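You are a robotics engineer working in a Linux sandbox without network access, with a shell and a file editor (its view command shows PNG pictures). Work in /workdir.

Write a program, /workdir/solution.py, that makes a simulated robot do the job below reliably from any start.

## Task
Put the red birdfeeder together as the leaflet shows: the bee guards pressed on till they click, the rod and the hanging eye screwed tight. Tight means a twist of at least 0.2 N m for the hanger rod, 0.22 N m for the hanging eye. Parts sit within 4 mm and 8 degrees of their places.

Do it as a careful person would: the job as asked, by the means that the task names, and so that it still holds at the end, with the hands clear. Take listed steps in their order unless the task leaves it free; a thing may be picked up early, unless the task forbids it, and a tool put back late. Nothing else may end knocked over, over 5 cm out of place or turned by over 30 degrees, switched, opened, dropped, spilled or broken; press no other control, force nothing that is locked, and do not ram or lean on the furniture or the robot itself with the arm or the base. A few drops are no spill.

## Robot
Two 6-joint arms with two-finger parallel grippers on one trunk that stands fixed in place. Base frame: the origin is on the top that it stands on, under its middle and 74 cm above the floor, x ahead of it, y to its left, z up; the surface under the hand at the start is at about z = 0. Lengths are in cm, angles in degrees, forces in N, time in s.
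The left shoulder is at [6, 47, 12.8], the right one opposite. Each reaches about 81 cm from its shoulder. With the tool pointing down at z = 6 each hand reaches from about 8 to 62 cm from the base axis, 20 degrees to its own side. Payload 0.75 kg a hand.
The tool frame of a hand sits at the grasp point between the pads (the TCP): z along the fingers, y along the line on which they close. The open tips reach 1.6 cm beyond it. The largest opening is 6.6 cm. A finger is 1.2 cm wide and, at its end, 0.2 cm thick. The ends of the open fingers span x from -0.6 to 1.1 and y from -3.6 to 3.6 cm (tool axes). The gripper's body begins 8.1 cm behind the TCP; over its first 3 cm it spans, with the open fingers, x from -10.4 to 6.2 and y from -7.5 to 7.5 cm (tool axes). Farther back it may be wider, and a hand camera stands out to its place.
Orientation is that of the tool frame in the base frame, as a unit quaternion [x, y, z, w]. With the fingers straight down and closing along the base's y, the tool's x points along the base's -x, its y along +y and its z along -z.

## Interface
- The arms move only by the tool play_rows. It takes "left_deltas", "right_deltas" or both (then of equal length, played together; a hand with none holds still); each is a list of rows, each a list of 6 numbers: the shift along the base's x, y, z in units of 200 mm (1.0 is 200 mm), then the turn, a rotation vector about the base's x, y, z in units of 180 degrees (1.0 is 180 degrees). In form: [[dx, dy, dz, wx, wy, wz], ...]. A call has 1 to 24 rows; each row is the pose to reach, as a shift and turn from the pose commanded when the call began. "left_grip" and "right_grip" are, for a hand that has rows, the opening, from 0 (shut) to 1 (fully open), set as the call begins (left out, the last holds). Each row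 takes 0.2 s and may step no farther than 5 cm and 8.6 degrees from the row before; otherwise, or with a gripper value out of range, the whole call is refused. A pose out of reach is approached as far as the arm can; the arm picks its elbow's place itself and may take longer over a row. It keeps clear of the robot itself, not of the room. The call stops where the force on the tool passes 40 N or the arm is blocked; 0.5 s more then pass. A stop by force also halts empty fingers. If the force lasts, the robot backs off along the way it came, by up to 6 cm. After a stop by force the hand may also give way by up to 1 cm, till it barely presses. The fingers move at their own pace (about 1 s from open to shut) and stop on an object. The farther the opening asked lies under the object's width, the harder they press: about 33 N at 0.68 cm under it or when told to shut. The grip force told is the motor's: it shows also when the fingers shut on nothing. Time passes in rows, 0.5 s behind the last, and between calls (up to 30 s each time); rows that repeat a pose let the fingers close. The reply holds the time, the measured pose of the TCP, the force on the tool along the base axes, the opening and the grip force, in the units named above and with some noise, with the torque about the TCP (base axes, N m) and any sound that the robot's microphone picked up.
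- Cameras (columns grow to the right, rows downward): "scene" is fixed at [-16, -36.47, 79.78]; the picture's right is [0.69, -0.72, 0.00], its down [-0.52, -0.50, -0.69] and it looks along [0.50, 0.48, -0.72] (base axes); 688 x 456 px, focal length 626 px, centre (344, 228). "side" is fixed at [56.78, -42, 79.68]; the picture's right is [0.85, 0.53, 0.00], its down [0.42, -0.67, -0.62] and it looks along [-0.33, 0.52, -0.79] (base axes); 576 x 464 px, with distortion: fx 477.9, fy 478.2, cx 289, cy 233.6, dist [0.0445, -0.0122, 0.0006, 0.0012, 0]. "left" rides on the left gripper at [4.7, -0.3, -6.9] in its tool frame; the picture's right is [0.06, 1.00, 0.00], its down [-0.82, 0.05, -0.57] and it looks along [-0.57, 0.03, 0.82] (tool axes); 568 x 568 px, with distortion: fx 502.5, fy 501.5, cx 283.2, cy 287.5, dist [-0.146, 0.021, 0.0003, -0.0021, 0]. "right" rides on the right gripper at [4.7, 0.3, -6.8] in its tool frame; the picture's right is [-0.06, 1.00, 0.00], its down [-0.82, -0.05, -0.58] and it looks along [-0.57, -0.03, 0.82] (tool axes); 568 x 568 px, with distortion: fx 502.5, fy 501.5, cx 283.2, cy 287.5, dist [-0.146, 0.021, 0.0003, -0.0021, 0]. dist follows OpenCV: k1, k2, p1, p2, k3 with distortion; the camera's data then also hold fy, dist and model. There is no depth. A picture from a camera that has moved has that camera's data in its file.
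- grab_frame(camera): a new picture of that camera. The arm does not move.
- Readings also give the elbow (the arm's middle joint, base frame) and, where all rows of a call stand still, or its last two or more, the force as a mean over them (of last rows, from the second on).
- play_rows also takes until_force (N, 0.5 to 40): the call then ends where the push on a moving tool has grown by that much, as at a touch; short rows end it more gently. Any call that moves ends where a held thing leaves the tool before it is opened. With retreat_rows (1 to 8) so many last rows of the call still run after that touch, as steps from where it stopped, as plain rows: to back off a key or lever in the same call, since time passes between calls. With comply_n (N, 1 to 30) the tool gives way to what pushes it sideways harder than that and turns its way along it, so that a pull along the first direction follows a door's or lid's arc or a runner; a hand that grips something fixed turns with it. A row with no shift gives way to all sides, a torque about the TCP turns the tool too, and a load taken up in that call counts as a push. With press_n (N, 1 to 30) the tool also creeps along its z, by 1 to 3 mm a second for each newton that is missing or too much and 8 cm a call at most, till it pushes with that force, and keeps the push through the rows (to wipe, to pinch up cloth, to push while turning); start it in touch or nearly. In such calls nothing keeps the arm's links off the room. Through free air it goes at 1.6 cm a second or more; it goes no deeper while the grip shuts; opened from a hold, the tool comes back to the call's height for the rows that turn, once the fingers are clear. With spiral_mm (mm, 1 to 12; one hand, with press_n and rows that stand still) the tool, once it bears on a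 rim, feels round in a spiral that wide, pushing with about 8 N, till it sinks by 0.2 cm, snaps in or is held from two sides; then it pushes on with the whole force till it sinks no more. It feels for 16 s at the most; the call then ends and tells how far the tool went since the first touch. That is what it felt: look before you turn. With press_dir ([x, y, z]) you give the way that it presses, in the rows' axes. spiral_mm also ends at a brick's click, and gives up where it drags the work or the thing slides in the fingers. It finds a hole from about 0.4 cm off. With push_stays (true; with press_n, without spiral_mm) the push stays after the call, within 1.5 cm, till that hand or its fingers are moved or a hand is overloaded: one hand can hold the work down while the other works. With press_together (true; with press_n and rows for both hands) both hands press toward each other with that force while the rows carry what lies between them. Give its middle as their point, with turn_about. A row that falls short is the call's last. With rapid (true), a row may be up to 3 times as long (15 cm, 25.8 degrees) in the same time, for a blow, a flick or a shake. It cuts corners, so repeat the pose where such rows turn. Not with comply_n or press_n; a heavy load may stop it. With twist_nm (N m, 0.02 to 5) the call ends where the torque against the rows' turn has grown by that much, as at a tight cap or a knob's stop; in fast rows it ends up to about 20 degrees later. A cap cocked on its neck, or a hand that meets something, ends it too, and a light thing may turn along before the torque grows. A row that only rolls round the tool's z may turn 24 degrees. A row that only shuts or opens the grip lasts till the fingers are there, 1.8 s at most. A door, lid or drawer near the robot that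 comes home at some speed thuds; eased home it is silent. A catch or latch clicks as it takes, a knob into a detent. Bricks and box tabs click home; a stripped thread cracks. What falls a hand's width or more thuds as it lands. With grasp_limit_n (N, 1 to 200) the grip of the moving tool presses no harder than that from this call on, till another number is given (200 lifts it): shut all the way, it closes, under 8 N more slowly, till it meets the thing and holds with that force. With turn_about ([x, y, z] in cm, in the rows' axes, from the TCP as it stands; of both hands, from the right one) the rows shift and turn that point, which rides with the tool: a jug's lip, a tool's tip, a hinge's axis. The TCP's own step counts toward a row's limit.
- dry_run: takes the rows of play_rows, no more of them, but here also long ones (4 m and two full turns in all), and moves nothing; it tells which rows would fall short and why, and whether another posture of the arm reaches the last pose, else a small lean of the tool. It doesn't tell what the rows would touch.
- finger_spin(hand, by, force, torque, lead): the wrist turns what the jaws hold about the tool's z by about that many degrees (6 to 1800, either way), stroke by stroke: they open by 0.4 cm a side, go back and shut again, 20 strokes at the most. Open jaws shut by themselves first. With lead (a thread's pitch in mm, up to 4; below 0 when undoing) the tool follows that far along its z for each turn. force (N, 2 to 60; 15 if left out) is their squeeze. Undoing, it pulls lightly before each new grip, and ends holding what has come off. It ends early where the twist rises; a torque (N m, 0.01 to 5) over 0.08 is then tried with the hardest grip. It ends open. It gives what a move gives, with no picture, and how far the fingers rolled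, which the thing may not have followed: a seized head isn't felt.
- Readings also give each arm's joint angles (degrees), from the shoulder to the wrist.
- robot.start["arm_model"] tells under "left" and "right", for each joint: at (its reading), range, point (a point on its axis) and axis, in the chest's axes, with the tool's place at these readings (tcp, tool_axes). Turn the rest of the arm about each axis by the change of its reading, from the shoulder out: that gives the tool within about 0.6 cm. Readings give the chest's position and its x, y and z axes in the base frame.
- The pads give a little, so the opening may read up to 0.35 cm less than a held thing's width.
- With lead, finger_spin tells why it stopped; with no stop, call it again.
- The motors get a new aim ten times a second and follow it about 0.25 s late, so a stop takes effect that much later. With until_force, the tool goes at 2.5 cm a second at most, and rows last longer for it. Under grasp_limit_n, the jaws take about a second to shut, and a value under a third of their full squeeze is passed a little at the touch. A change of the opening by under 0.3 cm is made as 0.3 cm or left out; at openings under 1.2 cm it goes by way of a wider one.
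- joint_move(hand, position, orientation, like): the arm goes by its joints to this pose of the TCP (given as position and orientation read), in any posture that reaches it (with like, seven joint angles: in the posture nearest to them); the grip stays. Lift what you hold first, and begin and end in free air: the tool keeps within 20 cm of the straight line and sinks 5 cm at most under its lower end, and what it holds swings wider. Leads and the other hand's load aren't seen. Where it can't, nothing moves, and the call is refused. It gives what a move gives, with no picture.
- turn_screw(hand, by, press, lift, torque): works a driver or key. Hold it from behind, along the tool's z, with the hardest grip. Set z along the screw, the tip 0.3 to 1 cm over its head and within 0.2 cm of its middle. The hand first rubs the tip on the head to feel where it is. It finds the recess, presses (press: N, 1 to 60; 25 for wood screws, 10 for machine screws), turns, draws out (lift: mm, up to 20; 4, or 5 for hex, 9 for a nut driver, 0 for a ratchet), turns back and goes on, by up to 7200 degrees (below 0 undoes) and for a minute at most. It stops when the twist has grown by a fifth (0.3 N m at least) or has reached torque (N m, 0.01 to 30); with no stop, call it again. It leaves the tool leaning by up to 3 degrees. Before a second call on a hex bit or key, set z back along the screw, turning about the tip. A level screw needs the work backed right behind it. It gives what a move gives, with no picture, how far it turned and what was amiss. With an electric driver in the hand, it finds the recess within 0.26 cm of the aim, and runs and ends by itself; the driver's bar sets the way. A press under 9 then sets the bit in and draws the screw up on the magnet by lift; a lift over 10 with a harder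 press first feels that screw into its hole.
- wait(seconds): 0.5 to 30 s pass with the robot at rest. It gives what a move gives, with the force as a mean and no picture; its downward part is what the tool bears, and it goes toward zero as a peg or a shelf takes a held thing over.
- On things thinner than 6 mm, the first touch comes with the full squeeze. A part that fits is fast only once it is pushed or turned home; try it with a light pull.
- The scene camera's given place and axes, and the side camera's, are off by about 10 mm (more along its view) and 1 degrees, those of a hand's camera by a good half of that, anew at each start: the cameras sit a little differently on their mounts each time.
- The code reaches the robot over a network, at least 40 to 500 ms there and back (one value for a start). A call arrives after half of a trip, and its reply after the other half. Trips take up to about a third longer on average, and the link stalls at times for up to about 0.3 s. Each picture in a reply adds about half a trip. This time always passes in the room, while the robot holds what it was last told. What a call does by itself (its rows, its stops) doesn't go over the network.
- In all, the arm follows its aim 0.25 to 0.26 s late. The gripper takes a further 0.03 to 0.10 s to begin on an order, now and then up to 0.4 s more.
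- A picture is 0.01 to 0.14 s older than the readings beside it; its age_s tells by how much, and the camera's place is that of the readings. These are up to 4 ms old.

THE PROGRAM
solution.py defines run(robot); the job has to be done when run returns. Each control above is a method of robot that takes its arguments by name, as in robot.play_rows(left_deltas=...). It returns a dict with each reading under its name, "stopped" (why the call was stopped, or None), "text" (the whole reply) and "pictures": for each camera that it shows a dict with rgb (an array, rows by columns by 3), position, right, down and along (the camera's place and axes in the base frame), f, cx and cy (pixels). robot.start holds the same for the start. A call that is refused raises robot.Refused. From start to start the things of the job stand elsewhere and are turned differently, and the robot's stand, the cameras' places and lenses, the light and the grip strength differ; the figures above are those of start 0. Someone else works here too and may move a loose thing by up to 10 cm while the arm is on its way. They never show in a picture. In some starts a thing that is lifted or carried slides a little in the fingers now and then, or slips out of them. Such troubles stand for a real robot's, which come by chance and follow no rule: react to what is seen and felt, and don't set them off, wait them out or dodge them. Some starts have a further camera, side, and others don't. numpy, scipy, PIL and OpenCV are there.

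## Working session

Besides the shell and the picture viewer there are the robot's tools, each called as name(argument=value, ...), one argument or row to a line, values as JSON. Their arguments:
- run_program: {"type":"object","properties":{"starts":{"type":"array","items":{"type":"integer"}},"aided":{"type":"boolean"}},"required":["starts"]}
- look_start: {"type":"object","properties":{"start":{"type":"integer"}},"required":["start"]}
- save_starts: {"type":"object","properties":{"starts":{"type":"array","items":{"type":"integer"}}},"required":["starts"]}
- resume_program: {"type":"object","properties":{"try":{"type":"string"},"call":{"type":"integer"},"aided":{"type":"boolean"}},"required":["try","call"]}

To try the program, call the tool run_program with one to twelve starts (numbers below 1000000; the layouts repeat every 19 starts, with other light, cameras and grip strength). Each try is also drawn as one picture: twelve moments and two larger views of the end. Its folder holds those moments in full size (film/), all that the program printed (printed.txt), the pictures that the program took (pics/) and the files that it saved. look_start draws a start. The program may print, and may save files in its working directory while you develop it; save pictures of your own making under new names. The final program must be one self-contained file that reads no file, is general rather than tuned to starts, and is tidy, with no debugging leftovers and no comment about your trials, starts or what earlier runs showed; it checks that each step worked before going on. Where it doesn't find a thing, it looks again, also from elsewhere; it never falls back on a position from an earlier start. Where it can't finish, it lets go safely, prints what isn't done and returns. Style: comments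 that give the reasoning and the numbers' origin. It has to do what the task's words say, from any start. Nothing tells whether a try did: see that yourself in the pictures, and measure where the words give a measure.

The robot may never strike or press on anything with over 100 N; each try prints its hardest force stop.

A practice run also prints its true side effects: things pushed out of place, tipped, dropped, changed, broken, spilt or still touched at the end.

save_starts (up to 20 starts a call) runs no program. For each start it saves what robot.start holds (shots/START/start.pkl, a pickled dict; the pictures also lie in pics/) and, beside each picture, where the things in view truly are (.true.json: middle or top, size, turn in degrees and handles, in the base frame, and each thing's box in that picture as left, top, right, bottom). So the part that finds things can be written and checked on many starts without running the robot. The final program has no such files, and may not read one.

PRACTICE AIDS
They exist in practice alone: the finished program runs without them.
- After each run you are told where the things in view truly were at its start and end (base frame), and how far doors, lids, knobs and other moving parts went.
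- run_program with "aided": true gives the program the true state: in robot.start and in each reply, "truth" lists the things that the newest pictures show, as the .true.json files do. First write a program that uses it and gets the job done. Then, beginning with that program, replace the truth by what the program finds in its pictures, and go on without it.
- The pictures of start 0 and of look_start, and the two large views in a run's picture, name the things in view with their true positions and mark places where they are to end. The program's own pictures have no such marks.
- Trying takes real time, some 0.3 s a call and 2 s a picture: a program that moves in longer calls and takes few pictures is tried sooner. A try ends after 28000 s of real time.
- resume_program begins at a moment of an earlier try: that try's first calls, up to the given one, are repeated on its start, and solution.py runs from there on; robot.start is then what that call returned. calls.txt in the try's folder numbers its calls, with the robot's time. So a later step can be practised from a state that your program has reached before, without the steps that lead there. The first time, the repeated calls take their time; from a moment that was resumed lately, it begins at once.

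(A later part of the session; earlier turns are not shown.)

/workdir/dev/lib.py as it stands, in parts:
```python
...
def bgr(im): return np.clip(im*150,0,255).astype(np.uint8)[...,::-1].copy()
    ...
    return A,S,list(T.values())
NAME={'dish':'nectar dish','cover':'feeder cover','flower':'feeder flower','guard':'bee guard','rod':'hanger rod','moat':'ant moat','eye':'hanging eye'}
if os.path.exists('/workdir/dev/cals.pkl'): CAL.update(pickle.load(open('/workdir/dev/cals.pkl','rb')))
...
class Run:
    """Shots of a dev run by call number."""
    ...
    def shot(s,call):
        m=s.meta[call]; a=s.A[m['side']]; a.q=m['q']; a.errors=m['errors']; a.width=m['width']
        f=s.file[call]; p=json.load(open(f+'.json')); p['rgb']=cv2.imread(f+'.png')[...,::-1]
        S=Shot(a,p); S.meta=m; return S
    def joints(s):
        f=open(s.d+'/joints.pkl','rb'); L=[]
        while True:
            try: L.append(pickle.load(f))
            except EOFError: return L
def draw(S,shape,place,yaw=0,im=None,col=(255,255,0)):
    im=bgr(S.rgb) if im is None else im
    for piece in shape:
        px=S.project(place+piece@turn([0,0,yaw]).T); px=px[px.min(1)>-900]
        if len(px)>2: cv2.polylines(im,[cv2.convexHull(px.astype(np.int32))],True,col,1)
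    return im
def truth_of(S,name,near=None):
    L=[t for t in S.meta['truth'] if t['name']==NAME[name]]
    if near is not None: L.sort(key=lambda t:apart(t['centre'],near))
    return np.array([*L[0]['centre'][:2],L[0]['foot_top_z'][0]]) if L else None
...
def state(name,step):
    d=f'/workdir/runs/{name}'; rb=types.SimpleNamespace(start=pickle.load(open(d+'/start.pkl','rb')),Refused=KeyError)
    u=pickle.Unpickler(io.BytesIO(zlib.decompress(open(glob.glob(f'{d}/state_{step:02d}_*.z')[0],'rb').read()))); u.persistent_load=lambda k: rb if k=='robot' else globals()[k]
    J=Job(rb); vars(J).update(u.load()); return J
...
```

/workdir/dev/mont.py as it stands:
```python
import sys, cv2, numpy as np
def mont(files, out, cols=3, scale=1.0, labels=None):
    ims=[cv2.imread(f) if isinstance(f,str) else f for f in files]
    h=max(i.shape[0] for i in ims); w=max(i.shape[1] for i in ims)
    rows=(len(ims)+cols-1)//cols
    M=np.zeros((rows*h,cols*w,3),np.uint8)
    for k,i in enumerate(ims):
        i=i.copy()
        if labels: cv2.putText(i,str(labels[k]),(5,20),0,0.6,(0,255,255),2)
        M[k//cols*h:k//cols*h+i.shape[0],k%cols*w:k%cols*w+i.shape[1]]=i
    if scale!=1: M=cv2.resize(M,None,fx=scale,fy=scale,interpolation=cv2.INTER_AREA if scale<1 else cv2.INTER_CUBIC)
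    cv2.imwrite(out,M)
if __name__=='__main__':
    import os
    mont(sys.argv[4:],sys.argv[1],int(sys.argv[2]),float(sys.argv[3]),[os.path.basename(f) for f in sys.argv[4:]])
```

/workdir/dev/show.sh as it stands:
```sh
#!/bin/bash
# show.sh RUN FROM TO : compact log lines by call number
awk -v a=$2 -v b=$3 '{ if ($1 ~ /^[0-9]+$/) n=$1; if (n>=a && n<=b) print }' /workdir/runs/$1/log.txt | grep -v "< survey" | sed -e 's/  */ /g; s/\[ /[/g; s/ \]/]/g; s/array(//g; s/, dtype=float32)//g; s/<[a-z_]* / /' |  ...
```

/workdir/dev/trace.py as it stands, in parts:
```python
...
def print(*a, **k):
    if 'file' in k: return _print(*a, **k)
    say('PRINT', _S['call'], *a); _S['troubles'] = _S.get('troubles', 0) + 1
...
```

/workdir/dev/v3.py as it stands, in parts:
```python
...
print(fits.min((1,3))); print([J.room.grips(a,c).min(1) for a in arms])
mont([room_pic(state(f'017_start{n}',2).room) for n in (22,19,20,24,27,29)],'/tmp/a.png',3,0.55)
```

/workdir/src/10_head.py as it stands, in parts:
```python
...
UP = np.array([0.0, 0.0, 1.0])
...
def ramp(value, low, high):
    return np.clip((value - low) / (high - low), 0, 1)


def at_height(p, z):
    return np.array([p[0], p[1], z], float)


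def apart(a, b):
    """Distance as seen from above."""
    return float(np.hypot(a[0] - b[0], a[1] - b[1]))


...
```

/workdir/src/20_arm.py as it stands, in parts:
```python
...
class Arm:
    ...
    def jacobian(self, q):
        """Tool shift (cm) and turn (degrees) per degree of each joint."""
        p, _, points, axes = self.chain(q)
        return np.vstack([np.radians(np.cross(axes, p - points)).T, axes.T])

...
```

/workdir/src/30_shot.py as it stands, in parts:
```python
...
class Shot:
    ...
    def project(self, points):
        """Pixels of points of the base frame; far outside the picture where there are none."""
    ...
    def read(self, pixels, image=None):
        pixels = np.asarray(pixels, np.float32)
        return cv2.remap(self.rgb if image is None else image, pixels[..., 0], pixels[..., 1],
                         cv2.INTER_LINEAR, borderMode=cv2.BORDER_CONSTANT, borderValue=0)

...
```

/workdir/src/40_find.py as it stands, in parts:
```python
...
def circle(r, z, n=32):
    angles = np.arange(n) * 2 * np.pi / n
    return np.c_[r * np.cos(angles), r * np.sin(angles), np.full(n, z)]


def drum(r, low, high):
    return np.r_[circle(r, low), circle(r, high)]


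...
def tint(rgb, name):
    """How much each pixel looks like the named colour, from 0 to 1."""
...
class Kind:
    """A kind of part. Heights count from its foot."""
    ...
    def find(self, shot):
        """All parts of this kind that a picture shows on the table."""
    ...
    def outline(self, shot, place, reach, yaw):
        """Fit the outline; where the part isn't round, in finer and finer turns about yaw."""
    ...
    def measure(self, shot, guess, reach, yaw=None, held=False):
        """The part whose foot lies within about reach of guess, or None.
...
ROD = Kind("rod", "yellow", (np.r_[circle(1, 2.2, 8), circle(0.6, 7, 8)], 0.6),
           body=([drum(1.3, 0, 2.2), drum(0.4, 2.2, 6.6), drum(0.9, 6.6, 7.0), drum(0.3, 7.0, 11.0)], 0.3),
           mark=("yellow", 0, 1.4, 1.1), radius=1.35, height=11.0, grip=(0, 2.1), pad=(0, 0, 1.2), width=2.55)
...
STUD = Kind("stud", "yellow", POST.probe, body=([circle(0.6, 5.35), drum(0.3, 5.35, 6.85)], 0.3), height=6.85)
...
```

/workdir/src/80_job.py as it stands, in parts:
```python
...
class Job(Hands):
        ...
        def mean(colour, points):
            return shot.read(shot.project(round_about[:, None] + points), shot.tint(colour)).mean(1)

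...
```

View /tmp/a.png

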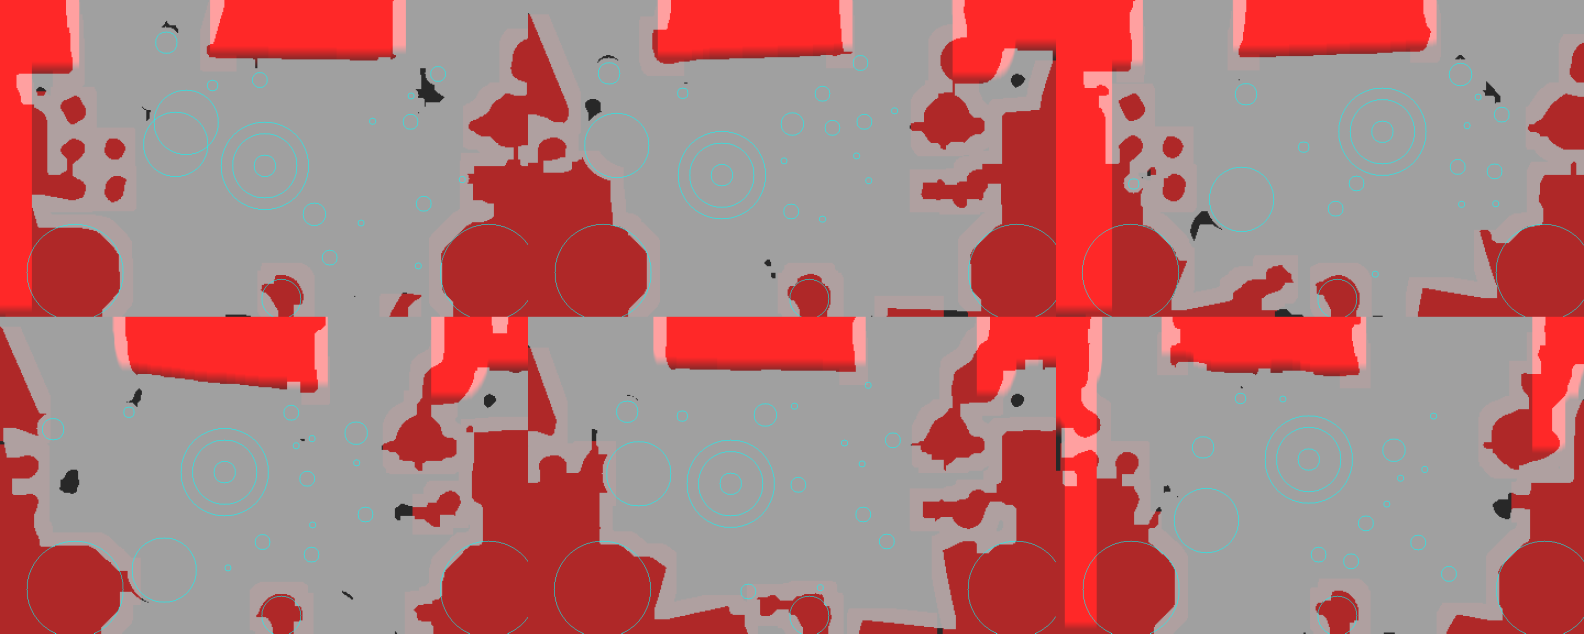

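```bash
cd /workdir/dev; cat > v4.py <<'P'
from lib import *
N2=dict(NAME); N2['bee guard']='bee guard'; ims=[]; lab=[]
for n in (19,20,22,24,27,29):
    J=state(f'017_start{n}',1); r=Run(f'017_start{n}'); T=[t for m in r.meta.values() if m['call']<60 for t in m['truth']]
    print(n,[(p.kind.name[:2],p.sightings) for p in J.room.parts if any(t['name']==N2[p.kind.name] and apart(t['centre'],p.place)<1.3 for t in T)])
    for p in J.room.parts:
        if not any(t['name']==N2[p.kind.name] and apart(t['centre'],p.place)<1.3 for t in T):
            print('   FALSE',p.kind.name,p.place,p.sightings,p.fit)
            for c,m in r.meta.items():
                if m['tag'].startswith('survey'):
                    m['errors']=J.arms[m['side']=='right'].errors; S=r.shot(c)
                    if any(apart(q.place,p.place)<1.5 for q in p.kind.find(S)):
                        px=S.project(p.place+p.kind.height*UP); im=bgr(S.rgb); cv2.circle(im,tuple(px.astype(int)),16,(255,255,0),1)
                        ims.append(cv2.getRectSubPix(im,(160,160),tuple(px))); lab.append(f'{n} {p.kind.name}')
mont(ims,'/tmp/a.png',6,1.5,lab)
P
OMP_NUM_THREADS=1 python3 v4.py
```

```text
19 [('co', 2), ('mo', 1), ('di', 7), ('fl', 8), ('be', 10), ('ey', 4), ('be', 5), ('fl', 6), ('fl', 3), ('ro', 1), ('fl', 6), ('fl', 6), ('be', 8), ('be', 6), ('be', 2)]
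20 [('co', 4), ('di', 9), ('fl', 6), ('fl', 10), ('ro', 7), ('mo', 2), ('be', 1), ('fl', 2), ('fl', 3), ('be', 4), ('fl', 5), ('be', 1), ('be', 1), ('be', 1), ('ey', 2)]
   FALSE rod [26.13 46.27 -0.  ] 1 0.315420001745224
22 [('co', 5), ('di', 19), ('ro', 5), ('ey', 7), ('fl', 8), ('mo', 1), ('fl', 9), ('fl', 1), ('fl', 2), ('be', 9), ('be', 1), ('be', 4), ('fl', 2), ('be', 1), ('be', 1)]
   FALSE cover [40.15 21.71  0.  ] 1 1.0
24 [('ro', 1), ('mo', 1), ('di', 13), ('fl', 9), ('be', 6), ('fl', 10), ('fl', 7), ('fl', 9), ('be', 8), ('be', 6), ('be', 7), ('fl', 8), ('be', 6), ('ey', 2), ('co', 1)]
27 [('co', 2), ('mo', 2), ('di', 5), ('fl', 10), ('be', 4), ('ro', 1), ('ey', 3), ('be', 5), ('fl', 2), ('fl', 5), ('fl', 6), ('be', 1), ('fl', 6), ('be', 5), ('be', 2)]
29 [('mo', 2), ('di', 13), ('co', 1), ('fl', 7), ('fl', 11), ('be', 8), ('be', 4), ('ro', 2), ('be', 9), ('fl', 8), ('fl', 8), ('ey', 4), ('be', 5), ('be', 2), ('fl', 1)]
```

View /tmp/a.png

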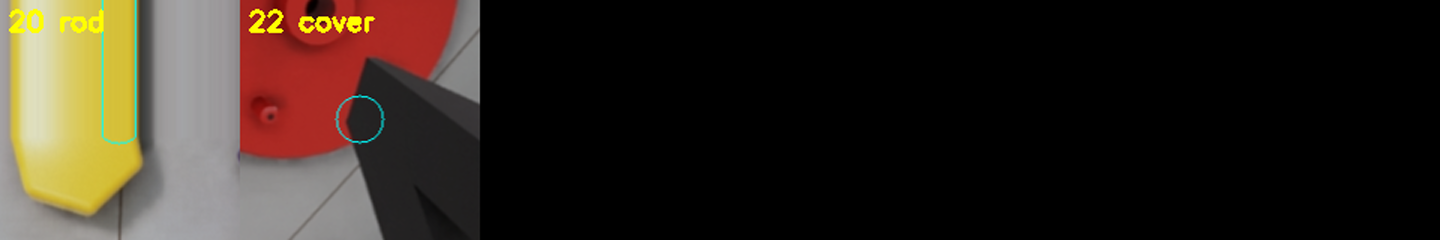

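```bash
cd /workdir; dev/show.sh 017_start19 104 121 175 | sed 's/ tl / /; s/Tz[-0-9.]* //'; echo; dev/show.sh 017_start19 147 159 175 | sed 's/ tl / /; s/Tz[-0-9.]* //'; for s in 20 24 27 29; do echo; grep -B1 -A1 "push<press" runs/017_start$s/log.txt | sed -e 's/  */ /g; s/\[ /[/g; s/ \]/]/g; s/ tl / /; s/Tz[-0-9.]* //; s/<[a-z_]* / /' | grep -v "^>"| cut -c1-150; done
```

```text
 104 163 l aim [25.55 15.35 8.18] [8.3 -13.6] y-61 F [-1. -0.5 -0.9] w1.40 foot [25.64 15.31 5.63] T[25.6 15.2 5.7] y-156 t1 
 105 164 l aim [25.77 15.44 8.12] [9. -13.5] y-61 F [1.3 0. 0.6] w1.40 foot [25.9 15.4 5.57] T[25.8 15.3 5.6] y-156 t1 
 106 165 l aim [25.57 15.46 8.07] [8.4 -13.4] y-61 F [-1. 1.1 0.5] w1.40 foot [25.67 15.43 5.52] T[25.6 15.3 5.6] y-156 t1 
 107 166 l sink [25.51 15.53 7.86] [8.2 -13.3] y-61 F [0.7 0.4 2.9] w1.40 foot [25.6 15.5 5.31] T[25.5 15.4 5.4] y-156 t1 
 insert True
> press 107 left
 108 168 l push [25.42 15.89 7.3] [7.4 -12.1] y-60 F [0.1 -1.6 3.2] w1.40 foot [25.47 15.92 4.75] T[25.4 15.8 4.7] y-157 t11 
 109 169 l push [25.43 15.9 7.27] [7.5 -12.] y-60 F [0.8 -2.7 7.7] w1.40 foot [25.48 15.93 4.72] T[25.4 15.8 4.7] y-157 t10 
 110 171 l push [25.42 15.98 7.2] [7.6 -12.1] y-60 F [0.8 -4.7 12.8] w1.40 foot [25.47 16.01 4.65] T[25.4 15.9 4.6] y-157 t10 
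 111 172 l push [25.42 16. 7.19] [7.5 -12.1] y-60 F [1.1 -8.3 15.4] w1.40 foot [25.48 16.03 4.64] T[25.4 15.9 4.6] y-157 t10 
 112 174 l push [25.42 16.01 7.19] [7.4 -12.] y-61 F [2.7 -7.9 20.1] w1.40 foot [25.47 16.04 4.64] T[25.4 15.9 4.6] y-158 t10 
 113 176 l push [25.41 16.03 7.17] [7.4 -12.] y-61 F [0.9 -10.1 24.6] w1.40 foot [25.46 16.06 4.62] T[25.4 15.9 4.6] y-158 t10 
 114 177 l push [25.4 16.17 7.06] [7.4 -11.6] y-60 F [2.7 -10.9 25.4] w1.38 foot [25.45 16.22 4.51] T[25.4 16. 4.6] y-161 t8 
 115 179 l push [25.31 16.45 6.79] [7.1 -11.] y-60 F [1.1 -9.8 25.7] w1.35 foot [25.34 16.52 4.24] T[25.4 16.3 4.6] y-166 t7 
 116 180 l push [25.25 16.61 6.5] [6.9 -10.6] y-60 F [1.6 -10. 27.5] w1.38 foot [25.27 16.71 3.95] T[25.4 16.3 4.6] y-169 t7 
 117 182 l ease [25.24 16.62 6.63] [6.9 -10.5] y-60 F [-1.2 -0.1 -1.1] w1.35 foot [25.27 16.72 4.08] T[25.4 16.3 4.7] y-169 t7 
 press False
 118 183 l sink [25.52 16.38 8.81] [8.8 -13.3] y-60 F [1.1 -1.5 -1.4] w1.35 foot [25.63 16.35 6.26] T[25.7 16. 6.9] y-169 t11 
> sight 118 left [25.63 15.38 -0.] lean16
 119 184 l travel [25.9 15.14 10.71] [7.8 -14.] y-60 F [0. 0.6 0.6] w1.35 foot [25.97 15.08 8.16] T[26.1 14.8 8.8] y-169 t11 
 MEAS 120 sight bee guard held guess [25.97 15.04 8.2] -> [0.34 -0.66] held:0.36 T[26.1 14.7 8.8] y-169 t11
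PRINT 120 Trouble: the bee guard has moved in the fingers.
> recover 120
 121 185 l grip [25.89 15.15 10.65] [7.9 -14.] y-60 F [-1.1 0.3 1.8] w1.35 foot [25.96 15.09 8.1] T[26. 14.8 8.7] y-169 t11 

 147 215 l aim [25.36 16.16 8.13] [8.1 -14.2] y-60 F [0.1 0.7 1.8] w1.40 foot [25.42 16.09 5.74] T[25.4 16. 5.8] y-152 t1 
 148 216 l aim [25.45 16.09 8.15] [8.4 -14.4] y-60 F [0.1 0.5 1.6] w1.40 foot [25.53 16.02 5.76] T[25.5 15.9 5.8] y-152 t1 
 149 217 l sink [25.48 16.21 7.6] [8.3 -13.8] y-60 F [-0.1 1.1 0.6] w1.40 foot [25.56 16.16 5.21] T[25.5 16.1 5.3] y-153 t0 
 insert True
> press 149 left
 150 219 l push [25.22 16.63 7.03] [7.5 -12.6] y-60 F [0. -2.3 3.4] w1.40 foot [25.26 16.64 4.64] T[25.2 16.5 4.7] y-153 t1 
 151 220 l push [25.22 16.64 7.02] [7.5 -12.6] y-60 F [0.8 -4.6 9.4] w1.40 foot [25.26 16.65 4.63] T[25.2 16.5 4.7] y-153 t1 
 152 222 l push [25.22 16.65 7.02] [7.4 -12.5] y-60 F [-0.3 -4.1 11.6] w1.40 foot [25.26 16.66 4.63] T[25.2 16.6 4.7] y-153 t1 
 153 223 l push [25.21 16.66 7.01] [7.4 -12.5] y-60 F [-0.5 -4.7 17.8] w1.40 foot [25.25 16.67 4.62] T[25.2 16.6 4.7] y-153 t1 
 154 225 l push [25.22 16.68 7.] [7.5 -12.4] y-60 F [-0.1 -6.2 22.3] w1.40 foot [25.26 16.69 4.61] T[25.2 16.6 4.7] y-153 t0 
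 155 227 l push [25.22 16.68 6.99] [7.5 -12.4] y-60 F [-0.2 -9.4 26.1] w1.40 foot [25.26 16.69 4.6] T[25.2 16.6 4.7] y-153 t0 
 156 228 l push [25.15 16.88 6.84] [7.3 -12.2] y-60 F [0.8 -9.8 26.3] w1.40 foot [25.19 16.9 4.45] T[25.2 16.8 4.6] y-154 t2 heard: snap
 157 229 l ease [25.14 16.93 6.87] [7.2 -12.] y-60 F [-0.4 -0.2 -1.3] w1.40 foot [25.17 16.96 4.48] T[25.1 16.8 4.6] y-154 t2 
 press True
 158 230 l grip [25.17 16.9 6.91] [7.3 -12.1] y-60 F [0.1 -0.9 -1.2] w3.60 foot [25.21 16.93 4.52] T[25.1 16.8 4.6] y-154 t0 
 159 232 l release [24.61 17.83 12.02] [7.9 -12.6] y-60 F [-0.1 0.9 -1.5] w3.60 
> inspect 159 left

 145 231 r push [35.87 -15.09 7.1] [-0.8 -0.5] y45 F [-1.4 -0.2 6.4] w1.40 foot [35.81 -15.13 4.74] T[35.9 -15.1 4.7] y94 t1 
 146 233 r push [35.92 -15.05 7.09] [-0.6 -0.4] y45 F [-0.5 -2.3 13.7] w1.40 foot [35.87 -15.09 4.73] T[35.9 -15.1 4.7] y94 t1 
 147 234 r push [35.91 -15.06 7.08] [-0.6 -0.4] y45 F [-1.5 -2. 15.5] w1.40 foot [35.86 -15.1 4.72] T[35.9 -15.1 4.7] y94 t1 
 148 236 r push [35.92 -15.05 7.06] [-0.5 -0.5] y45 F [-1.8 -1.8 21.3] w1.40 foot [35.88 -15.09 4.7] T[35.9 -15.1 4.7] y94 t1 
 149 238 r push [35.89 -15.08 6.91] [-0.5 -0.6] y45 F [-0.4 -2.7 27.2] w1.40 foot [35.84 -15.13 4.55] T[35.9 -15.1 4.6] y94 t0 heard: snap
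 150 239 r ease [35.89 -15.13 6.93] [-0.5 -0.9] y45 F [-2.2 -2. -1.1] w1.40 foot [35.84 -15.19 4.57] T[35.9 -15.2 4.6] y94 t1 

 118 181 r push [32.01 8.11 7.37] [7.3 12.7] y60 F [0.8 -0.6 6.8] w1.36 foot [32.06 8.17 4.72] T[32.6 8.2 4.7] y-76 t0 
 119 183 r push [32.01 8.15 7.36] [7.5 12.8] y60 F [0.9 1.5 14.] w1.36 foot [32.07 8.21 4.7] T[32.6 8.2 4.7] y-76 t0 
 120 184 r push [31.99 8.14 7.36] [7.4 12.8] y60 F [0.3 0. 16.4] w1.36 foot [32.05 8.2 4.71] T[32.6 8.2 4.7] y-76 t0 
 121 186 r push [31.98 8.12 7.34] [7.1 12.8] y60 F [0.4 -0.3 21.2] w1.36 foot [32.03 8.18 4.69] T[32.6 8.2 4.7] y-76 t0 
 122 188 r push [32.03 8.11 7.26] [7.2 12.9] y60 F [-0.4 -4.2 22.5] w1.36 foot [32.07 8.18 4.61] T[32.7 8.2 4.6] y-76 t0 heard: snap
 123 189 r ease [32.05 8.14 7.48] [7.3 12.9] y60 F [-2.8 -4.9 -0.4] w1.36 foot [32.11 8.21 4.83] T[32.7 8.2 4.8] y-76 t0 

 88 138 l push [25.82 15.43 7.57] [4. -6.6] y-60 F [-0.2 -1.9 3.6] w1.35 foot [25.8 15.53 4.86] T[26.1 15.4 4.7] y-60 t1 
 89 140 l push [25.83 15.44 7.54] [4.2 -6.7] y-60 F [-1. -2.9 9.5] w1.35 foot [25.81 15.53 4.83] T[26.1 15.4 4.7] y-60 t1 
 90 142 l push [25.83 15.45 7.53] [4.1 -6.7] y-60 F [-1. -4.5 12.1] w1.35 foot [25.81 15.54 4.82] T[26.1 15.4 4.7] y-60 t1 
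 91 143 l push [25.84 15.51 7.44] [4. -6.5] y-60 F [-2.7 -2.9 15.2] w1.35 foot [25.81 15.61 4.74] T[26.1 15.5 4.6] y-60 t1 heard: snap
 92 144 l ease [25.83 15.5 7.48] [4. -6.5] y-60 F [-0.4 -1.5 -1.1] w1.35 foot [25.81 15.6 4.78] T[26.1 15.4 4.6] y-60 t0 

 125 217 r push [30.64 4.21 7.29] [3.4 6.8] y60 F [0.9 1. 9.5] w1.40 foot [30.59 4.07 4.77] T[30.2 4. 4.7] y58 t1 
 126 219 r push [30.68 4.23 7.29] [3.5 6.8] y60 F [0.3 2.3 14.8] w1.40 foot [30.64 4.09 4.77] T[30.3 4. 4.7] y58 t1 
 127 221 r push [30.73 4.2 7.28] [3.5 6.8] y60 F [-0.7 1.3 17.4] w1.40 foot [30.69 4.06 4.76] T[30.3 4. 4.7] y58 t1 
 128 223 r push [30.73 4.16 7.27] [3.4 6.6] y60 F [-3.1 -3. 21.] w1.40 foot [30.68 4.01 4.74] T[30.3 3.9 4.7] y58 t1 
 129 225 r push [30.68 4.18 7.17] [3.4 6.6] y60 F [-1.9 0.1 27.7] w1.40 foot [30.63 4.03 4.64] T[30.2 4. 4.6] y58 t1 heard: snap
 130 226 r ease [30.69 4.17 7.17] [3.3 6.4] y60 F [0.1 -1.2 -0.7] w1.40 foot [30.64 4. 4.64] T[30.2 3.9 4.6] y58 t1 
```

```bash
cd /workdir/dev; cat > v5.py <<'P'
from lib import *
X=[];Y=[];AIM=[]
for n in (19,20,24,27,29):
    r=Run(f'017_start{n}'); L=r.joints()
    seq=[j for j in L if j['who']=='push<press']
    a=r.A[seq[0]['side']]
    grp=[]
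    for j in seq:
        tau=np.degrees(a.jacobian(j['q1'])[:3]).T@(-j['F'])/100 + a.jacobian(j['q1'])[3:].T@(-j['T'])
        grp.append((tau,j['c1']-j['q1'],j['c0']-j['q0']))
    e0=grp[0][2]
    print(n,seq[0]['side'],'e0',e0)
    for tau,e,_ in grp[:7:2]: print('    tau',tau,' e',e)
    for k in range(1,min(len(grp),6)): X.append(grp[k][0]-grp[0][0]); Y.append(grp[k][1]-grp[0][1])
    for p,j in zip(L,L[1:]):
        if j['who'].startswith('aim'): AIM.append((j['c1']-j['c0'],j['q1']-j['q0'],p['c1']-p['c0'],p['who'][:3]=='aim'))
X,Y=np.array(X),np.array(Y); print('K',(X*X).sum(0)/(X*Y).sum(0))
dc,dq=np.array([a[0] for a in AIM]),np.array([a[1] for a in AIM])
print(len(AIM),'other joints move rms',np.sqrt((dq[:,[0,1,2,5]]**2).mean(0)), 'mean',dq[:,[0,1,2,5]].mean(0),'cmd rms',np.sqrt((dc[:,[0,1,2,5]]**2).mean(0)))
pc=np.array([a[2] for a in AIM]); aft=np.array([a[3] for a in AIM])
for k in (3,4):
    for name,m in (('reverse',aft&(dc[:,k]*pc[:,k]<0)),('same',aft&(dc[:,k]*pc[:,k]>0)),('first',~aft&(abs(dc[:,k])>0.01)),('zero',abs(dc[:,k])<0.01)):
        s=np.sign(dc[m,k])+(name=='zero'); lost=(dc[m,k]-dq[m,k])*s
        print(k,name,m.sum(),'|dc| %.2f lost %.2f sd %.2f'%(abs(dc[m,k]).mean(),lost.mean(),lost.std()))
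P
OMP_NUM_THREADS=1 python3 v5.py
```

```text
19 left e0 [ 0.01  0.2  -0.63  0.28  0.21 -0.24]
    tau [-0.27  1.24  1.46 -0.12  0.42 -0.01]  e [-0.46 -0.13 -0.01 -0.18  0.07 -0.17]
    tau [-0.63  4.97  5.48 -0.27  1.53 -0.03]  e [-0.78  0.68  0.71 -0.19  0.89 -0.57]
    tau [-0.62  8.    9.15 -0.34  2.76 -0.08]  e [-1.01  1.48  1.55 -0.59  1.46  0.03]
    tau [-1.24 10.01 11.59 -0.6   3.44 -0.07]  e [-1.33  2.29  2.39 -0.51  1.73 -0.37]
20 right e0 [ 0.25 -0.14 -0.57  0.11  0.23  0.  ]
    tau [-0.36  2.71  1.38 -0.22 -0.26 -0.03]  e [ 0.06  0.06 -0.26 -0.02 -0.11 -0.2 ]
    tau [ 0.09  6.67  3.5   0.04 -0.49  0.03]  e [ 0.21  1.    0.36  0.15 -0.21 -0.1 ]
    tau [ 0.65 11.67  6.64  0.25 -0.58  0.03]  e [ 0.36  1.84  0.79  0.43 -0.3  -0.1 ]
24 right e0 [-0.1  -0.75 -0.39 -0.13 -0.34 -0.24]
    tau [0.58 4.22 2.41 0.26 0.38 0.02]  e [ 0.21 -0.07  0.05 -0.13  0.1   0.06]
    tau [ 0.18 10.15  5.89  0.27  0.98 -0.01]  e [ 0.43  1.25  0.84  0.19  0.49 -0.04]
    tau [ 0.86 13.78  7.27  0.54  0.62  0.02]  e [ 0.65  2.48  1.63  0.3   0.77 -0.04]
27 left e0 [-0.06 -0.17 -0.33  0.16 -0.05 -0.1 ]
    tau [-0.42  1.39  1.52 -0.26  0.35 -0.02]  e [-0.45 -0.01 -0.08 -0.3   0.15  0.1 ]
    tau [-1.22  4.79  4.73 -0.78  1.05  0.  ]  e [-0.84  0.8   0.62 -0.69  0.56 -0.  ]
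29 right e0 [ 0.33 -0.42 -0.17  0.22 -0.35  0.19]
    tau [0.18 5.39 3.3  0.1  0.43 0.03]  e [-0.36  0.12 -0.04 -0.09  0.2  -0.01]
    tau [-0.67  9.93  5.84 -0.24  0.63 -0.02]  e [-0.72  1.44  0.66 -0.24  0.34 -0.01]
    tau [-1.02 15.55  8.62 -0.22  0.42  0.03]  e [-1.07  2.45  1.56 -0.4   0.08 -0.01]
K [2.31 4.31 4.29 1.25 1.66 1.32]
147 other joints move rms [0.06 0.13 0.1  0.15] mean [-0.01  0.07  0.   -0.02] cmd rms [0. 0. 0. 0.]
3 reverse 20 |dc| 0.43 lost 0.21 sd 0.15
3 same 26 |dc| 0.21 lost -0.09 sd 0.24
3 first 61 |dc| 0.53 lost 0.18 sd 0.17
3 zero 33 |dc| 0.00 lost -0.03 sd 0.12
4 reverse 21 |dc| 0.41 lost 0.17 sd 0.20
4 same 42 |dc| 0.25 lost -0.09 sd 0.25
4 first 60 |dc| 0.49 lost 0.15 sd 0.23
4 zero 18 |dc| 0.00 lost -0.08 sd 0.15
```

```bash
cd /workdir; dev/show.sh 017_start29 82 104 175 | sed 's/ tl / /; s/Tz[-0-9.]* //' | grep -v " aim " ; echo; dev/show.sh 017_start20 38 106 175 | sed 's/ tl / /; s/Tz[-0-9.]* //' | grep -v " aim \| sink \| approach \|travel"
```

```text
 83 154 r lift [16.71 -18.05 4.27] [1.6 8.2] y75 F [-0.1 0. -1.8] w3.32 foot [16.71 -18.18 2.22] T[16.3 -18.3 2.2] y24 t0 
> sight 83 right [30.94 4.29 -0.] lean8
 84 157 r travel [31.67 5.03 9.11] [3.3 5.8] y60 F [-3.5 -5.6 0.4] w3.32 foot [31.62 4.84 7.06] T[31.2 4.8 7.] y9 t2 
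 MEAS 85 sight flower held guess [31.53 4.83 7.06] -> [-0. 0.03] held:0.71 T[31.2 4.8 7.] y9 t2
 MEAS 85 sight peg guess [30.94 4.29 -0.] -> [-0.06 -0.02] hole:0.39,0.75 probe:682.21 T[35.1 6.6 0.] y-84 t0
> insert 85 right [30.87 4.27 5.4] lean8
 86 159 r approach [31.23 4.67 8.57] [4.4 7.7] y60 F [3.5 5.4 1.2] w3.32 foot [31.23 4.55 6.51] T[30.8 4.5 6.5] y9 t1 
 87 160 r sink [31.01 4.63 8.11] [4.5 7.6] y60 F [0.3 -0.2 -0.1] w3.32 foot [31.01 4.51 6.05] T[30.6 4.4 6.] y9 t1 
 89 163 r sink [30.9 4.39 7.42] [4.1 6.3] y60 F [-0.3 -4.5 5.4] w3.32 foot [30.88 4.22 5.37] T[30.5 4.2 5.3] y9 t1 
 insert False
 90 164 r sink [30.85 4.34 7.41] [3.9 6.2] y60 F [0. 0.6 -0.6] w3.32 foot [30.82 4.17 5.36] T[30.5 4.1 5.3] y9 t1 
> sight 90 right [30.94 4.29 -0.] lean8
 91 166 r travel [31.62 5.48 10.87] [4.1 7.8] y60 F [1.3 2.8 1.7] w3.32 foot [31.6 5.36 8.81] T[31.2 5.3 8.7] y9 t1 
 MEAS 92 sight flower held guess [31.5 5.34 8.72] -> [-0.02 0.01] held:0.61 T[31.2 5.3 8.7] y9 t1
 MEAS 92 sight peg guess [30.94 4.29 -0.] -> [-0.1 -0.02] hole:0.51,0.93 probe:1000.00 T[35. 6.6 0.] y-83 t0
> insert 92 right [30.84 4.26 5.4] lean8
 93 168 r approach [31.18 4.36 7.65] [4.1 7.] y60 F [3.5 6.9 -0.4] w3.32 foot [31.16 4.22 5.59] T[30.8 4.2 5.6] y9 t1 
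 94 169 r sink [31.17 4.36 7.85] [4.2 7.1] y60 F [2.3 5.2 -0.7] w3.32 foot [31.16 4.22 5.79] T[30.8 4.1 5.7] y9 t1 
 99 175 r sink [30.86 4.33 7.36] [3.8 6.8] y60 F [-0.2 -1.8 3.6] w3.32 foot [30.83 4.18 5.3] T[30.4 4.1 5.3] y9 t1 
 100 176 r sink [30.7 4.16 6.02] [2.7 5.5] y60 F [-1.4 -3.7 -0.2] w3.32 foot [30.63 3.95 3.97] T[30.3 3.9 4.] y9 t1 
 101 177 r sink [30.68 4.15 5.86] [2.7 5.2] y60 F [-0.5 -2.2 2.1] w3.32 foot [30.61 3.94 3.81] T[30.2 3.9 3.8] y9 t1 
 insert True
 102 179 r grip [30.73 4.07 5.89] [2.7 5.] y60 F [-0.4 -2. 0.5] w5.52 foot [30.66 3.85 3.84] T[30.2 3.9 3.8] y9 t0 
 103 180 r release [30.52 3.8 10.23] [2.4 4.8] y60 F [0.4 0.5 -1.3] w5.52 
> inspect 103 left
 104 184 r travel [35.77 -44.48 25.29] [-8.5 -1.] y5 F [-2.8 0.5 -1.6] w6.60 

 MEAS 40 pick post guess [40.99 -7.79 0.] -> [-0.01 -0.02] body:0.67 probe:3.33 T[41. -7.7 0.] y-95 t0
 45 92 r grip [41.13 -7.63 5.05] [0.5 -0.2] y45 F [-0.5 -0.4 2.9] w1.08 
 MEAS 46 pick post held guess [40.97 -7.81 0.] -> [0.03 -0.02] body:0.68 probe:3.33 T[41. -7.8 0.] y-95 t0
 47 94 r lift [41.08 -7.71 6.33] [0. -1.1] y45 F [-0.1 0.1 -3.8] w1.08 foot [40.87 -7.94 1.29] T[41. -7.9 1.1] y-95 t1 
> put 47 right [38. -10. 0.] lean0
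 53 102 r grip [38.12 -10.02 5.05] [0. -0.3] y45 F [-1.1 -1.3 -0.8] w3.28 foot [37.91 -10.17 0.01] T[38.1 -10.1 0.] y-95 t0 
 54 104 r release [38.19 -9.9 9.63] [0. -0.2] y45 F [0.1 -0.1 -2.4] w3.28 
> inspect 54 right
 MEAS 56 inspect post guess [37.95 -10.1 0.] -> [0.1 -0.1] body:0.60 probe:3.33 T[38.1 -10.1 0.] y-95 t0
 inspect (None, '')
STEP 2 fit_cover call 56 clock 105.8
> pick 56 left cover[22.68 21.79 0.] lean0
 MEAS 60 pick cover guess [22.68 21.79 0.] -> None hole:0.09,0.47 T[20.7 14.9 0.] y22 t0
PRINT 60 Trouble: the cover isn't where it was.
> recover 60
 61 115 l grip [22.8 21.45 8.21] [0.2 0.2] y-60 F [0.3 0.5 0.9] w6.60 
 62 117 l recover [22.81 21.47 9.83] [0.1 0.3] y-60 F [0.7 -0.5 -1.7] w6.60 
> search 63 cover [22.68 21.79 0.]
> pick 65 left cover[20.73 14.83 0.] lean0
 MEAS 68 pick cover guess [20.73 14.83 0.] -> [-0.01 -0.02] hole:0.58,0.97 probe:2.00 T[20.7 14.9 0.] y22 t0
 72 130 l grip [20.83 14.5 3.24] [0.1 -0.2] y-60 F [0.3 -1.1 2.7] w2.88 
 MEAS 73 pick cover held guess [20.72 14.81 0.] -> [-0.04 -0.07] held:0.51 T[20.6 14.8 0.] y22 t0
 74 131 l lift [20.84 14.55 5.19] [0.1 -0.] y-60 F [0.2 0.3 -2.6] w2.88 foot [20.71 14.86 1.93] T[20.6 14.9 1.9] y22 t0 
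> put 74 left [18. 12. 0.] lean0
 79 139 l grip [18.13 11.61 3.25] [0.3 0.3] y-75 F [0.4 0.5 -0.2] w5.08 foot [18.1 11.96 -0.01] T[18. 11.9 0.] y7 t0 
 80 140 l release [18.06 11.58 7.95] [0.1 0.2] y-75 F [0.2 0.6 -2.1] w5.08 
> pick 80 right cover[18.11 11.94 0.] lean8
 MEAS 84 pick cover guess [18.11 11.94 0.] -> [-0.09 0.1] hole:0.66,0.95 probe:1.84 T[18. 11.9 0.] y7 t0
 89 155 r grip [17.98 12.22 3.37] [1.6 7.7] y74 F [0.2 0.3 -0.3] w2.88 
 MEAS 90 pick cover held guess [18.02 12.03 0.] -> [-0.07 -0.03] held:0.49 T[18. 11.9 0.] y6 t0
 91 157 r lift [17.94 12.27 5.04] [1.5 7.6] y74 F [-1. 0.2 -2.7] w2.88 foot [17.86 12.08 1.67] T[17.9 11.9 1.6] y6 t0 
> sight 91 right [38.06 -10.2 0.] lean8
 MEAS 93 sight cover held guess [24.14 -24.55 8.67] -> [0.01 0.02] held:0.39 T[24.1 -24.6 8.5] y-23 t1
 MEAS 93 sight post guess [38.06 -10.2 0.] -> [0.15 0.16] body:0.63 probe:1.91 T[38.1 -10.1 0.] y-95 t0
> insert 93 right [38.06 -10.2 6.85] lean8
 101 174 r insert [38.06 -10.32 6.07] [5.2 5.] y45 F [1.9 0.4 1.] w2.88 foot [37.91 -10.49 2.71] T[37.9 -10.5 2.6] y-23 t1 {'until_force': 10}
 insert True
 103 177 r grip [38.08 -10.32 5.96] [5.4 5.1] y45 F [-1.4 -1.6 -0.1] w5.08 foot [37.94 -10.49 2.6] T[37.9 -10.5 2.6] y-23 t0 
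 104 179 r release [37.52 -10.85 10.42] [4.8 4.7] y45 F [-0.1 -1.1 -1.2] w5.08 
> inspect 104 right
 MEAS 106 inspect stud guess [38.06 -10.2 0.] -> [-0.11 -0.27] body:0.74 probe:3.33 T[38. -10.4 0.] y-95 t0
 inspect ([0, 0, 0, 0, 0]), [('pegs', [0., 0., 0., 0., 0.], [0., 0., 0., 0., 0.], [0.32, 0.27, 0.27, 0.27, 0.32])])
STEP 3 fit_on_peg call 106 clock 180.6
> pick 106 right flower[20.61 0.39 0.] lean0
```

```bash
cd /workdir/dev; cat > v6.py <<'P'
from lib import *
K=Kind("rod","yellow",ROD.probe,body=([circle(1.27,2.2)],0.3))
ims=[]
for n in (24,19,20,27,29):
    r=Run(f'017_start{n}'); out=[]; off=None
    for c,m in r.meta.items():
        if m.get('meas') and m['meas'][0][0]=='ROD':
            S=r.shot(c); k,g,reach,yaw,held=m['meas'][0]; t=truth_of(S,'rod')
            if not held: p=ROD.measure(S,g,reach); off=p.place-t; continue
            pl,step,_=K.outline(S,g,reach,0); e=(pl-t-off)@S.tool[1]
            out.append('%s%d(%.2f %.2f|%.2f)'%(m['tag'][0],c,e[0],e[1],step))
            if n==24 and c in(137,140,172,219): ims.append(draw(S,[circle(1.27,2.2),drum(.9,6.75,7.15)],pl)[100:,140:430])
    print(n,' '.join(out))
mont(ims,'/tmp/a.png',4,1.3)
P
OMP_NUM_THREADS=1 python3 v6.py
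```

```text
24 p137(-0.05 -0.06|0.61) s140(0.00 -0.08|0.75) p158(-0.04 0.01|0.59) s161(-0.05 0.00|0.72) r172(0.12 -0.16|0.73) r185(0.13 -0.12|0.74) r196(0.10 -0.10|0.74) r206(0.13 -0.11|0.74) r219(0.18 -0.06|0.73) r229(0.21 -0.07|0.74) r242(0.17 -0.13|0.74) r253(0.12 -0.12|0.70) r263(0.19 -0.09|0.69) r275(0.22 -0.04|0.65) r291(0.11 -0.15|0.54) r304(-2.06 0.34|0.34)
19 p170(0.01 0.07|0.62) s173(-0.01 0.04|0.71) p191(-0.02 -0.01|0.63) s194(-0.03 -0.02|0.71) r205(0.22 -0.03|0.73) r218(0.15 -0.03|0.72) r232(0.22 0.06|0.73) r244(0.13 0.07|0.73) r258(0.17 0.04|0.72) r270(0.13 0.07|0.72) r283(0.16 0.04|0.73) r295(0.15 -0.00|0.73) r307(0.08 0.14|0.55) r319(0.13 0.02|0.70) r333(-2.15 -0.60|0.32)
20 p163(-0.01 -0.04|0.60) p179(0.11 0.03|0.61) s182(0.17 -0.09|0.71) p199(0.08 -0.02|0.59) s202(-0.02 -0.01|0.68) p219(0.13 -0.07|0.58) s222(0.15 -0.07|0.68)
27 p106(0.12 -0.01|0.72) s109(0.09 0.07|0.79) p126(0.09 -0.03|0.71) s129(0.14 0.00|0.73) r140(0.23 -0.02|0.74) r150(0.15 -0.01|0.72) r165(0.20 0.06|0.71) r175(0.12 0.03|0.74) r187(0.19 0.06|0.68) r197(0.22 -0.02|0.73) r208(0.12 0.04|0.70) r223(0.20 0.06|0.70) r237(0.15 -0.06|0.69) r249(-2.22 0.10|0.28)
29 p143(0.01 0.01|0.59) s146(-0.05 0.04|0.67) r157(0.23 -0.14|0.53) r172(0.11 -0.19|0.62) r183(0.10 -0.10|0.65) r197(0.15 -0.11|0.58) r209(0.16 -0.14|0.65) r222(0.15 -0.08|0.64) r233(0.12 -0.17|0.59) r247(0.16 -0.14|0.59) r259(0.13 -0.13|0.63) r273(0.13 -0.10|0.63) r287(-2.40 -0.02|0.24) r303(-3.91 0.51|0.20)
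```

View /tmp/a.png

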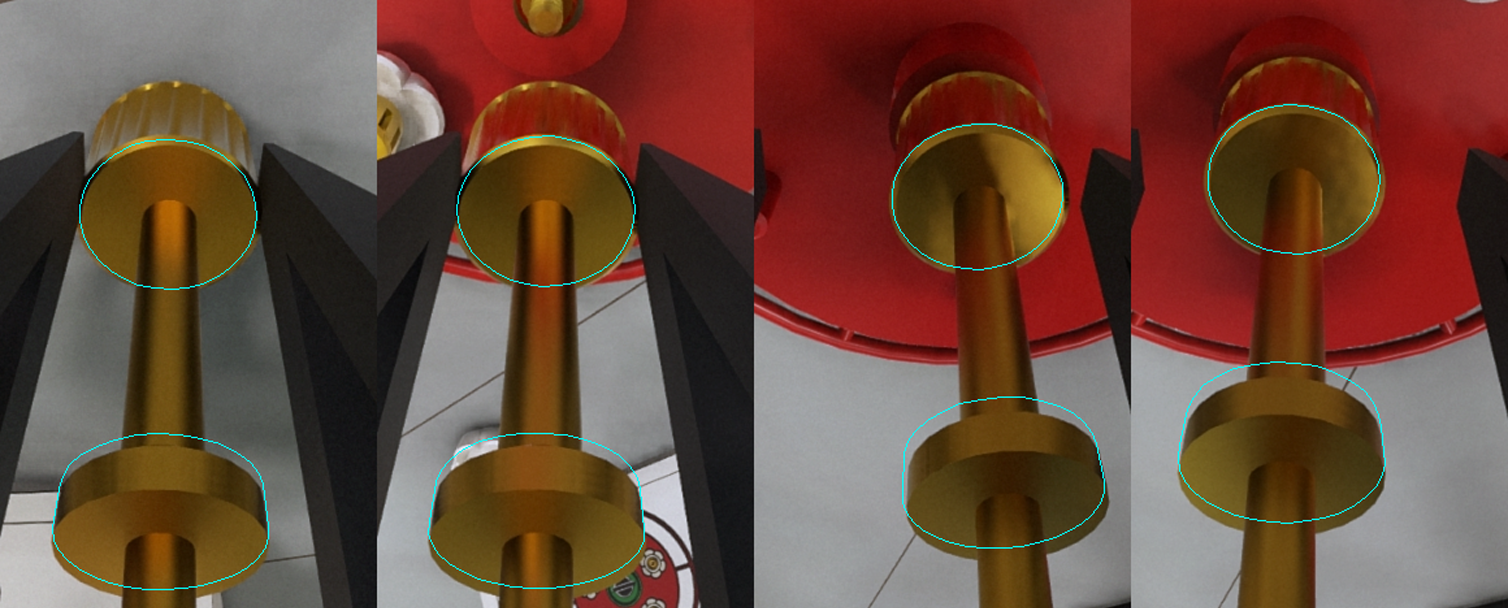

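```bash
cd /workdir/dev; cat > v6.py <<'P'
from lib import *
C=Kind("rod","yellow",ROD.probe,body=([drum(0.9,6.8,7.2)],0.3))
D=[]
for n in (24,19,20,27,29):
    r=Run(f'017_start{n}')
    for c,m in r.meta.items():
        if m.get('meas') and m['meas'][0][0]=='ROD' and m['meas'][0][4] and c<245: D.append((m['tag'][0],r.shot(c),m['meas'][0][1],n))
for name,shape in (('1.27',circle(1.27,2.2)),('1.3/2.1',np.r_[circle(1.3,2.1),circle(1.2,2.2)]),('1.3/2.2',circle(1.3,2.2)),('1.33/2.1',circle(1.33,2.1))):
    K=Kind("rod","yellow",ROD.probe,body=([shape],0.3)); E={}
    for tag,S,g,n in D:
        pl,step,_=K.outline(S,g,0.8,0); p2,s2,_=C.outline(S,pl,0.3,0); p2,s2,_=C.outline(S,p2,0.2,0)
        E.setdefault(tag,[]).append(np.r_[((pl-p2)@S.tool[1])[:2],step,s2])
    print(name,{t:(np.mean(e,0),np.std(e,0)[:2]) for t,e in E.items()})
# flower test
for run in sorted(glob.glob('/workdir/runs/01[67]_start*')):
    r=Run(os.path.basename(run))
    for c,m in r.meta.items():
        if m.get('meas') and m['meas'][0][0]=='STUD' and m['tag'].startswith('regard'):
            S=r.shot(c); mid=STUD.measure(S,at_height(m['meas'][0][1],0),1.5)
            ra=mid.place+circle(5.0,0,360)
            pale=S.rgb[...,2]/(S.rgb[...,0]+0.1)*ramp(S.rgb[...,0],0.35,0.5)
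            def at(im,pts): return S.read(S.project(ra[:,None]+pts),im)
            fl=np.median(at(pale,circle(1.25,4.9,16))-at(pale,circle(2.05,4.9,16)),1)
            f2=np.percentile(at(pale,circle(1.25,4.9,16))-at(pale,circle(2.05,4.9,16)),60,axis=1)
            gu=at(S.tint('yellow'),circle(.4,6.38,16)).mean(1); dot=at(S.tint('dim'),circle(.07,5.4,4)).mean(1)-at(S.tint('dim'),circle(.27,5.4,8)).mean(1)
            pg=(np.maximum(fl,0)+gu+2*dot).reshape(5,72).sum(0).argmax()+72*np.arange(5)
            print(run[-2:],c,fl[pg],f2[pg].max().round(2),gu[pg].max().round(2))
P
OMP_NUM_THREADS=1 python3 v6.py 2>&1 | sed 's/array//g; s/  */ /g'
```

```text
1.27 {'p': (([0.13, 0. , 0.62, 0.74]), ([0.06, 0.02])), 's': (([ 0.13, -0.01, 0.72, 0.74]), ([0.07, 0.04])), 'r': (([ 0.12, -0.01, 0.7 , 0.78]), ([0.02, 0.03]))}
1.3/2.1 {'p': (([0.07, 0. , 0.66, 0.74]), ([0.06, 0.02])), 's': (([ 0.07, -0.01, 0.74, 0.74]), ([0.07, 0.04])), 'r': (([0.06, 0. , 0.74, 0.78]), ([0.02, 0.02]))}
1.3/2.2 {'p': (([0.13, 0.01, 0.7 , 0.74]), ([0.06, 0.02])), 's': (([ 0.11, -0.01, 0.77, 0.74]), ([0.06, 0.04])), 'r': (([0.1 , 0.01, 0.79, 0.78]), ([0.02, 0.02]))}
1.33/2.1 {'p': (([0.07, 0. , 0.71, 0.74]), ([0.06, 0.02])), 's': (([ 0.05, -0.01, 0.79, 0.74]), ([0.06, 0.04])), 'r': (([0.04, 0.01, 0.82, 0.78]), ([0.02, 0.01]))}
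19 65 [ 0. -0.01 -0.02 0.05 -0.01] 0.06 0.0
19 121 [-0. -0.01 -0.01 0.04 -0.01] 0.05 0.0
19 150 [ 0. -0.01 -0.02 0.5 -0.01] 0.54 0.0
19 175 [ 0.69 -0. -0.02 0.48 -0.01] 0.69 0.0
25 81 [-0.01 -0.01 -0. -0.02 -0.01] 0.01 0.0
25 104 [-0. -0.01 0.01 0.74 -0.01] 0.77 0.0
25 116 [-0. -0.01 0. 0.75 -0.01] 0.77 0.0
25 142 [-0. -0.01 0.67 0.62 -0.01] 0.72 0.0
19 63 [-0. -0.02 -0.04 0.05 -0.01] 0.06 0.0
19 88 [-0. -0.01 -0.03 0.46 -0.01] 0.49 0.0
19 131 [ 0. -0.01 -0.01 0.54 -0.01] 0.58 0.0
19 161 [ 0. -0.01 -0.01 0.32 -0.01] 0.34 1.0
20 106 [-0.01 -0.02 -0.01 -0.01 -0. ] 0.0 0.0
20 127 [-0.01 -0.01 -0.01 0.73 -0. ] 0.76 0.0
20 154 [-0.01 -0.01 -0.01 0.63 -0. ] 0.64 1.0
24 73 [-0.01 0. 0.04 -0.01 -0. ] 0.05 0.0
24 99 [-0. -0.01 0.05 0.64 -0.01] 0.68 0.0
24 128 [ 0. -0.01 0.04 0.58 -0. ] 0.6 1.0
27 65 [-0.01 -0. 0.1 -0.02 -0.01] 0.11 0.0
27 96 [-0. -0.01 0.08 -0.02 -0. ] 0.09 0.68
29 71 [-0. -0.01 -0.02 -0.02 -0.01] 0.0 0.0
29 106 [-0. 0. 0.77 -0.02 -0.01] 0.8 0.0
29 135 [ 0.01 -0. 0.48 -0.01 -0.01] 0.58 0.62
```

```bash
cd /workdir; grep -h "stopped" runs/017_start*/log.txt runs/016*/log.txt | grep -v "torque grew" | sed -e 's/  */ /g; s/\[ /[/g; s/ \]/]/g' | cut -c1-330; grep -rhoa "stopped in row[^'\"]\{0,260\}" runs/00*/printed.txt runs/01[0-4]*/printed.txt runs/0*/log.txt 2>/dev/null | sed 's/[0-9.]\+/N/g; s/left\|right/S/g' | sort | uniq -c | sort -rn | head
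```

```text
 60 106 l insert<mount [28.09 20.09 5.81] tl [-0.3 0.7] y-45 F [2.8 -2.3 2.6] Tz-0.04 w2.90 foot [28.01 20.22 2.54] T[27.9 20.1 2.6] y46 t0 {'until_force': 10} stopped in row 8 (left hand): the force on the tool changed by as much as was asked; the commanded pose now lies on the row's line, as far along as the tool got
     17 stopped in row N (S hand): the torque grew by the amount asked; the commanded pose is now the measured one
     13 stopped in row N (S hand): the force on the tool changed by as much as was asked; the commanded pose now lies on the row
```

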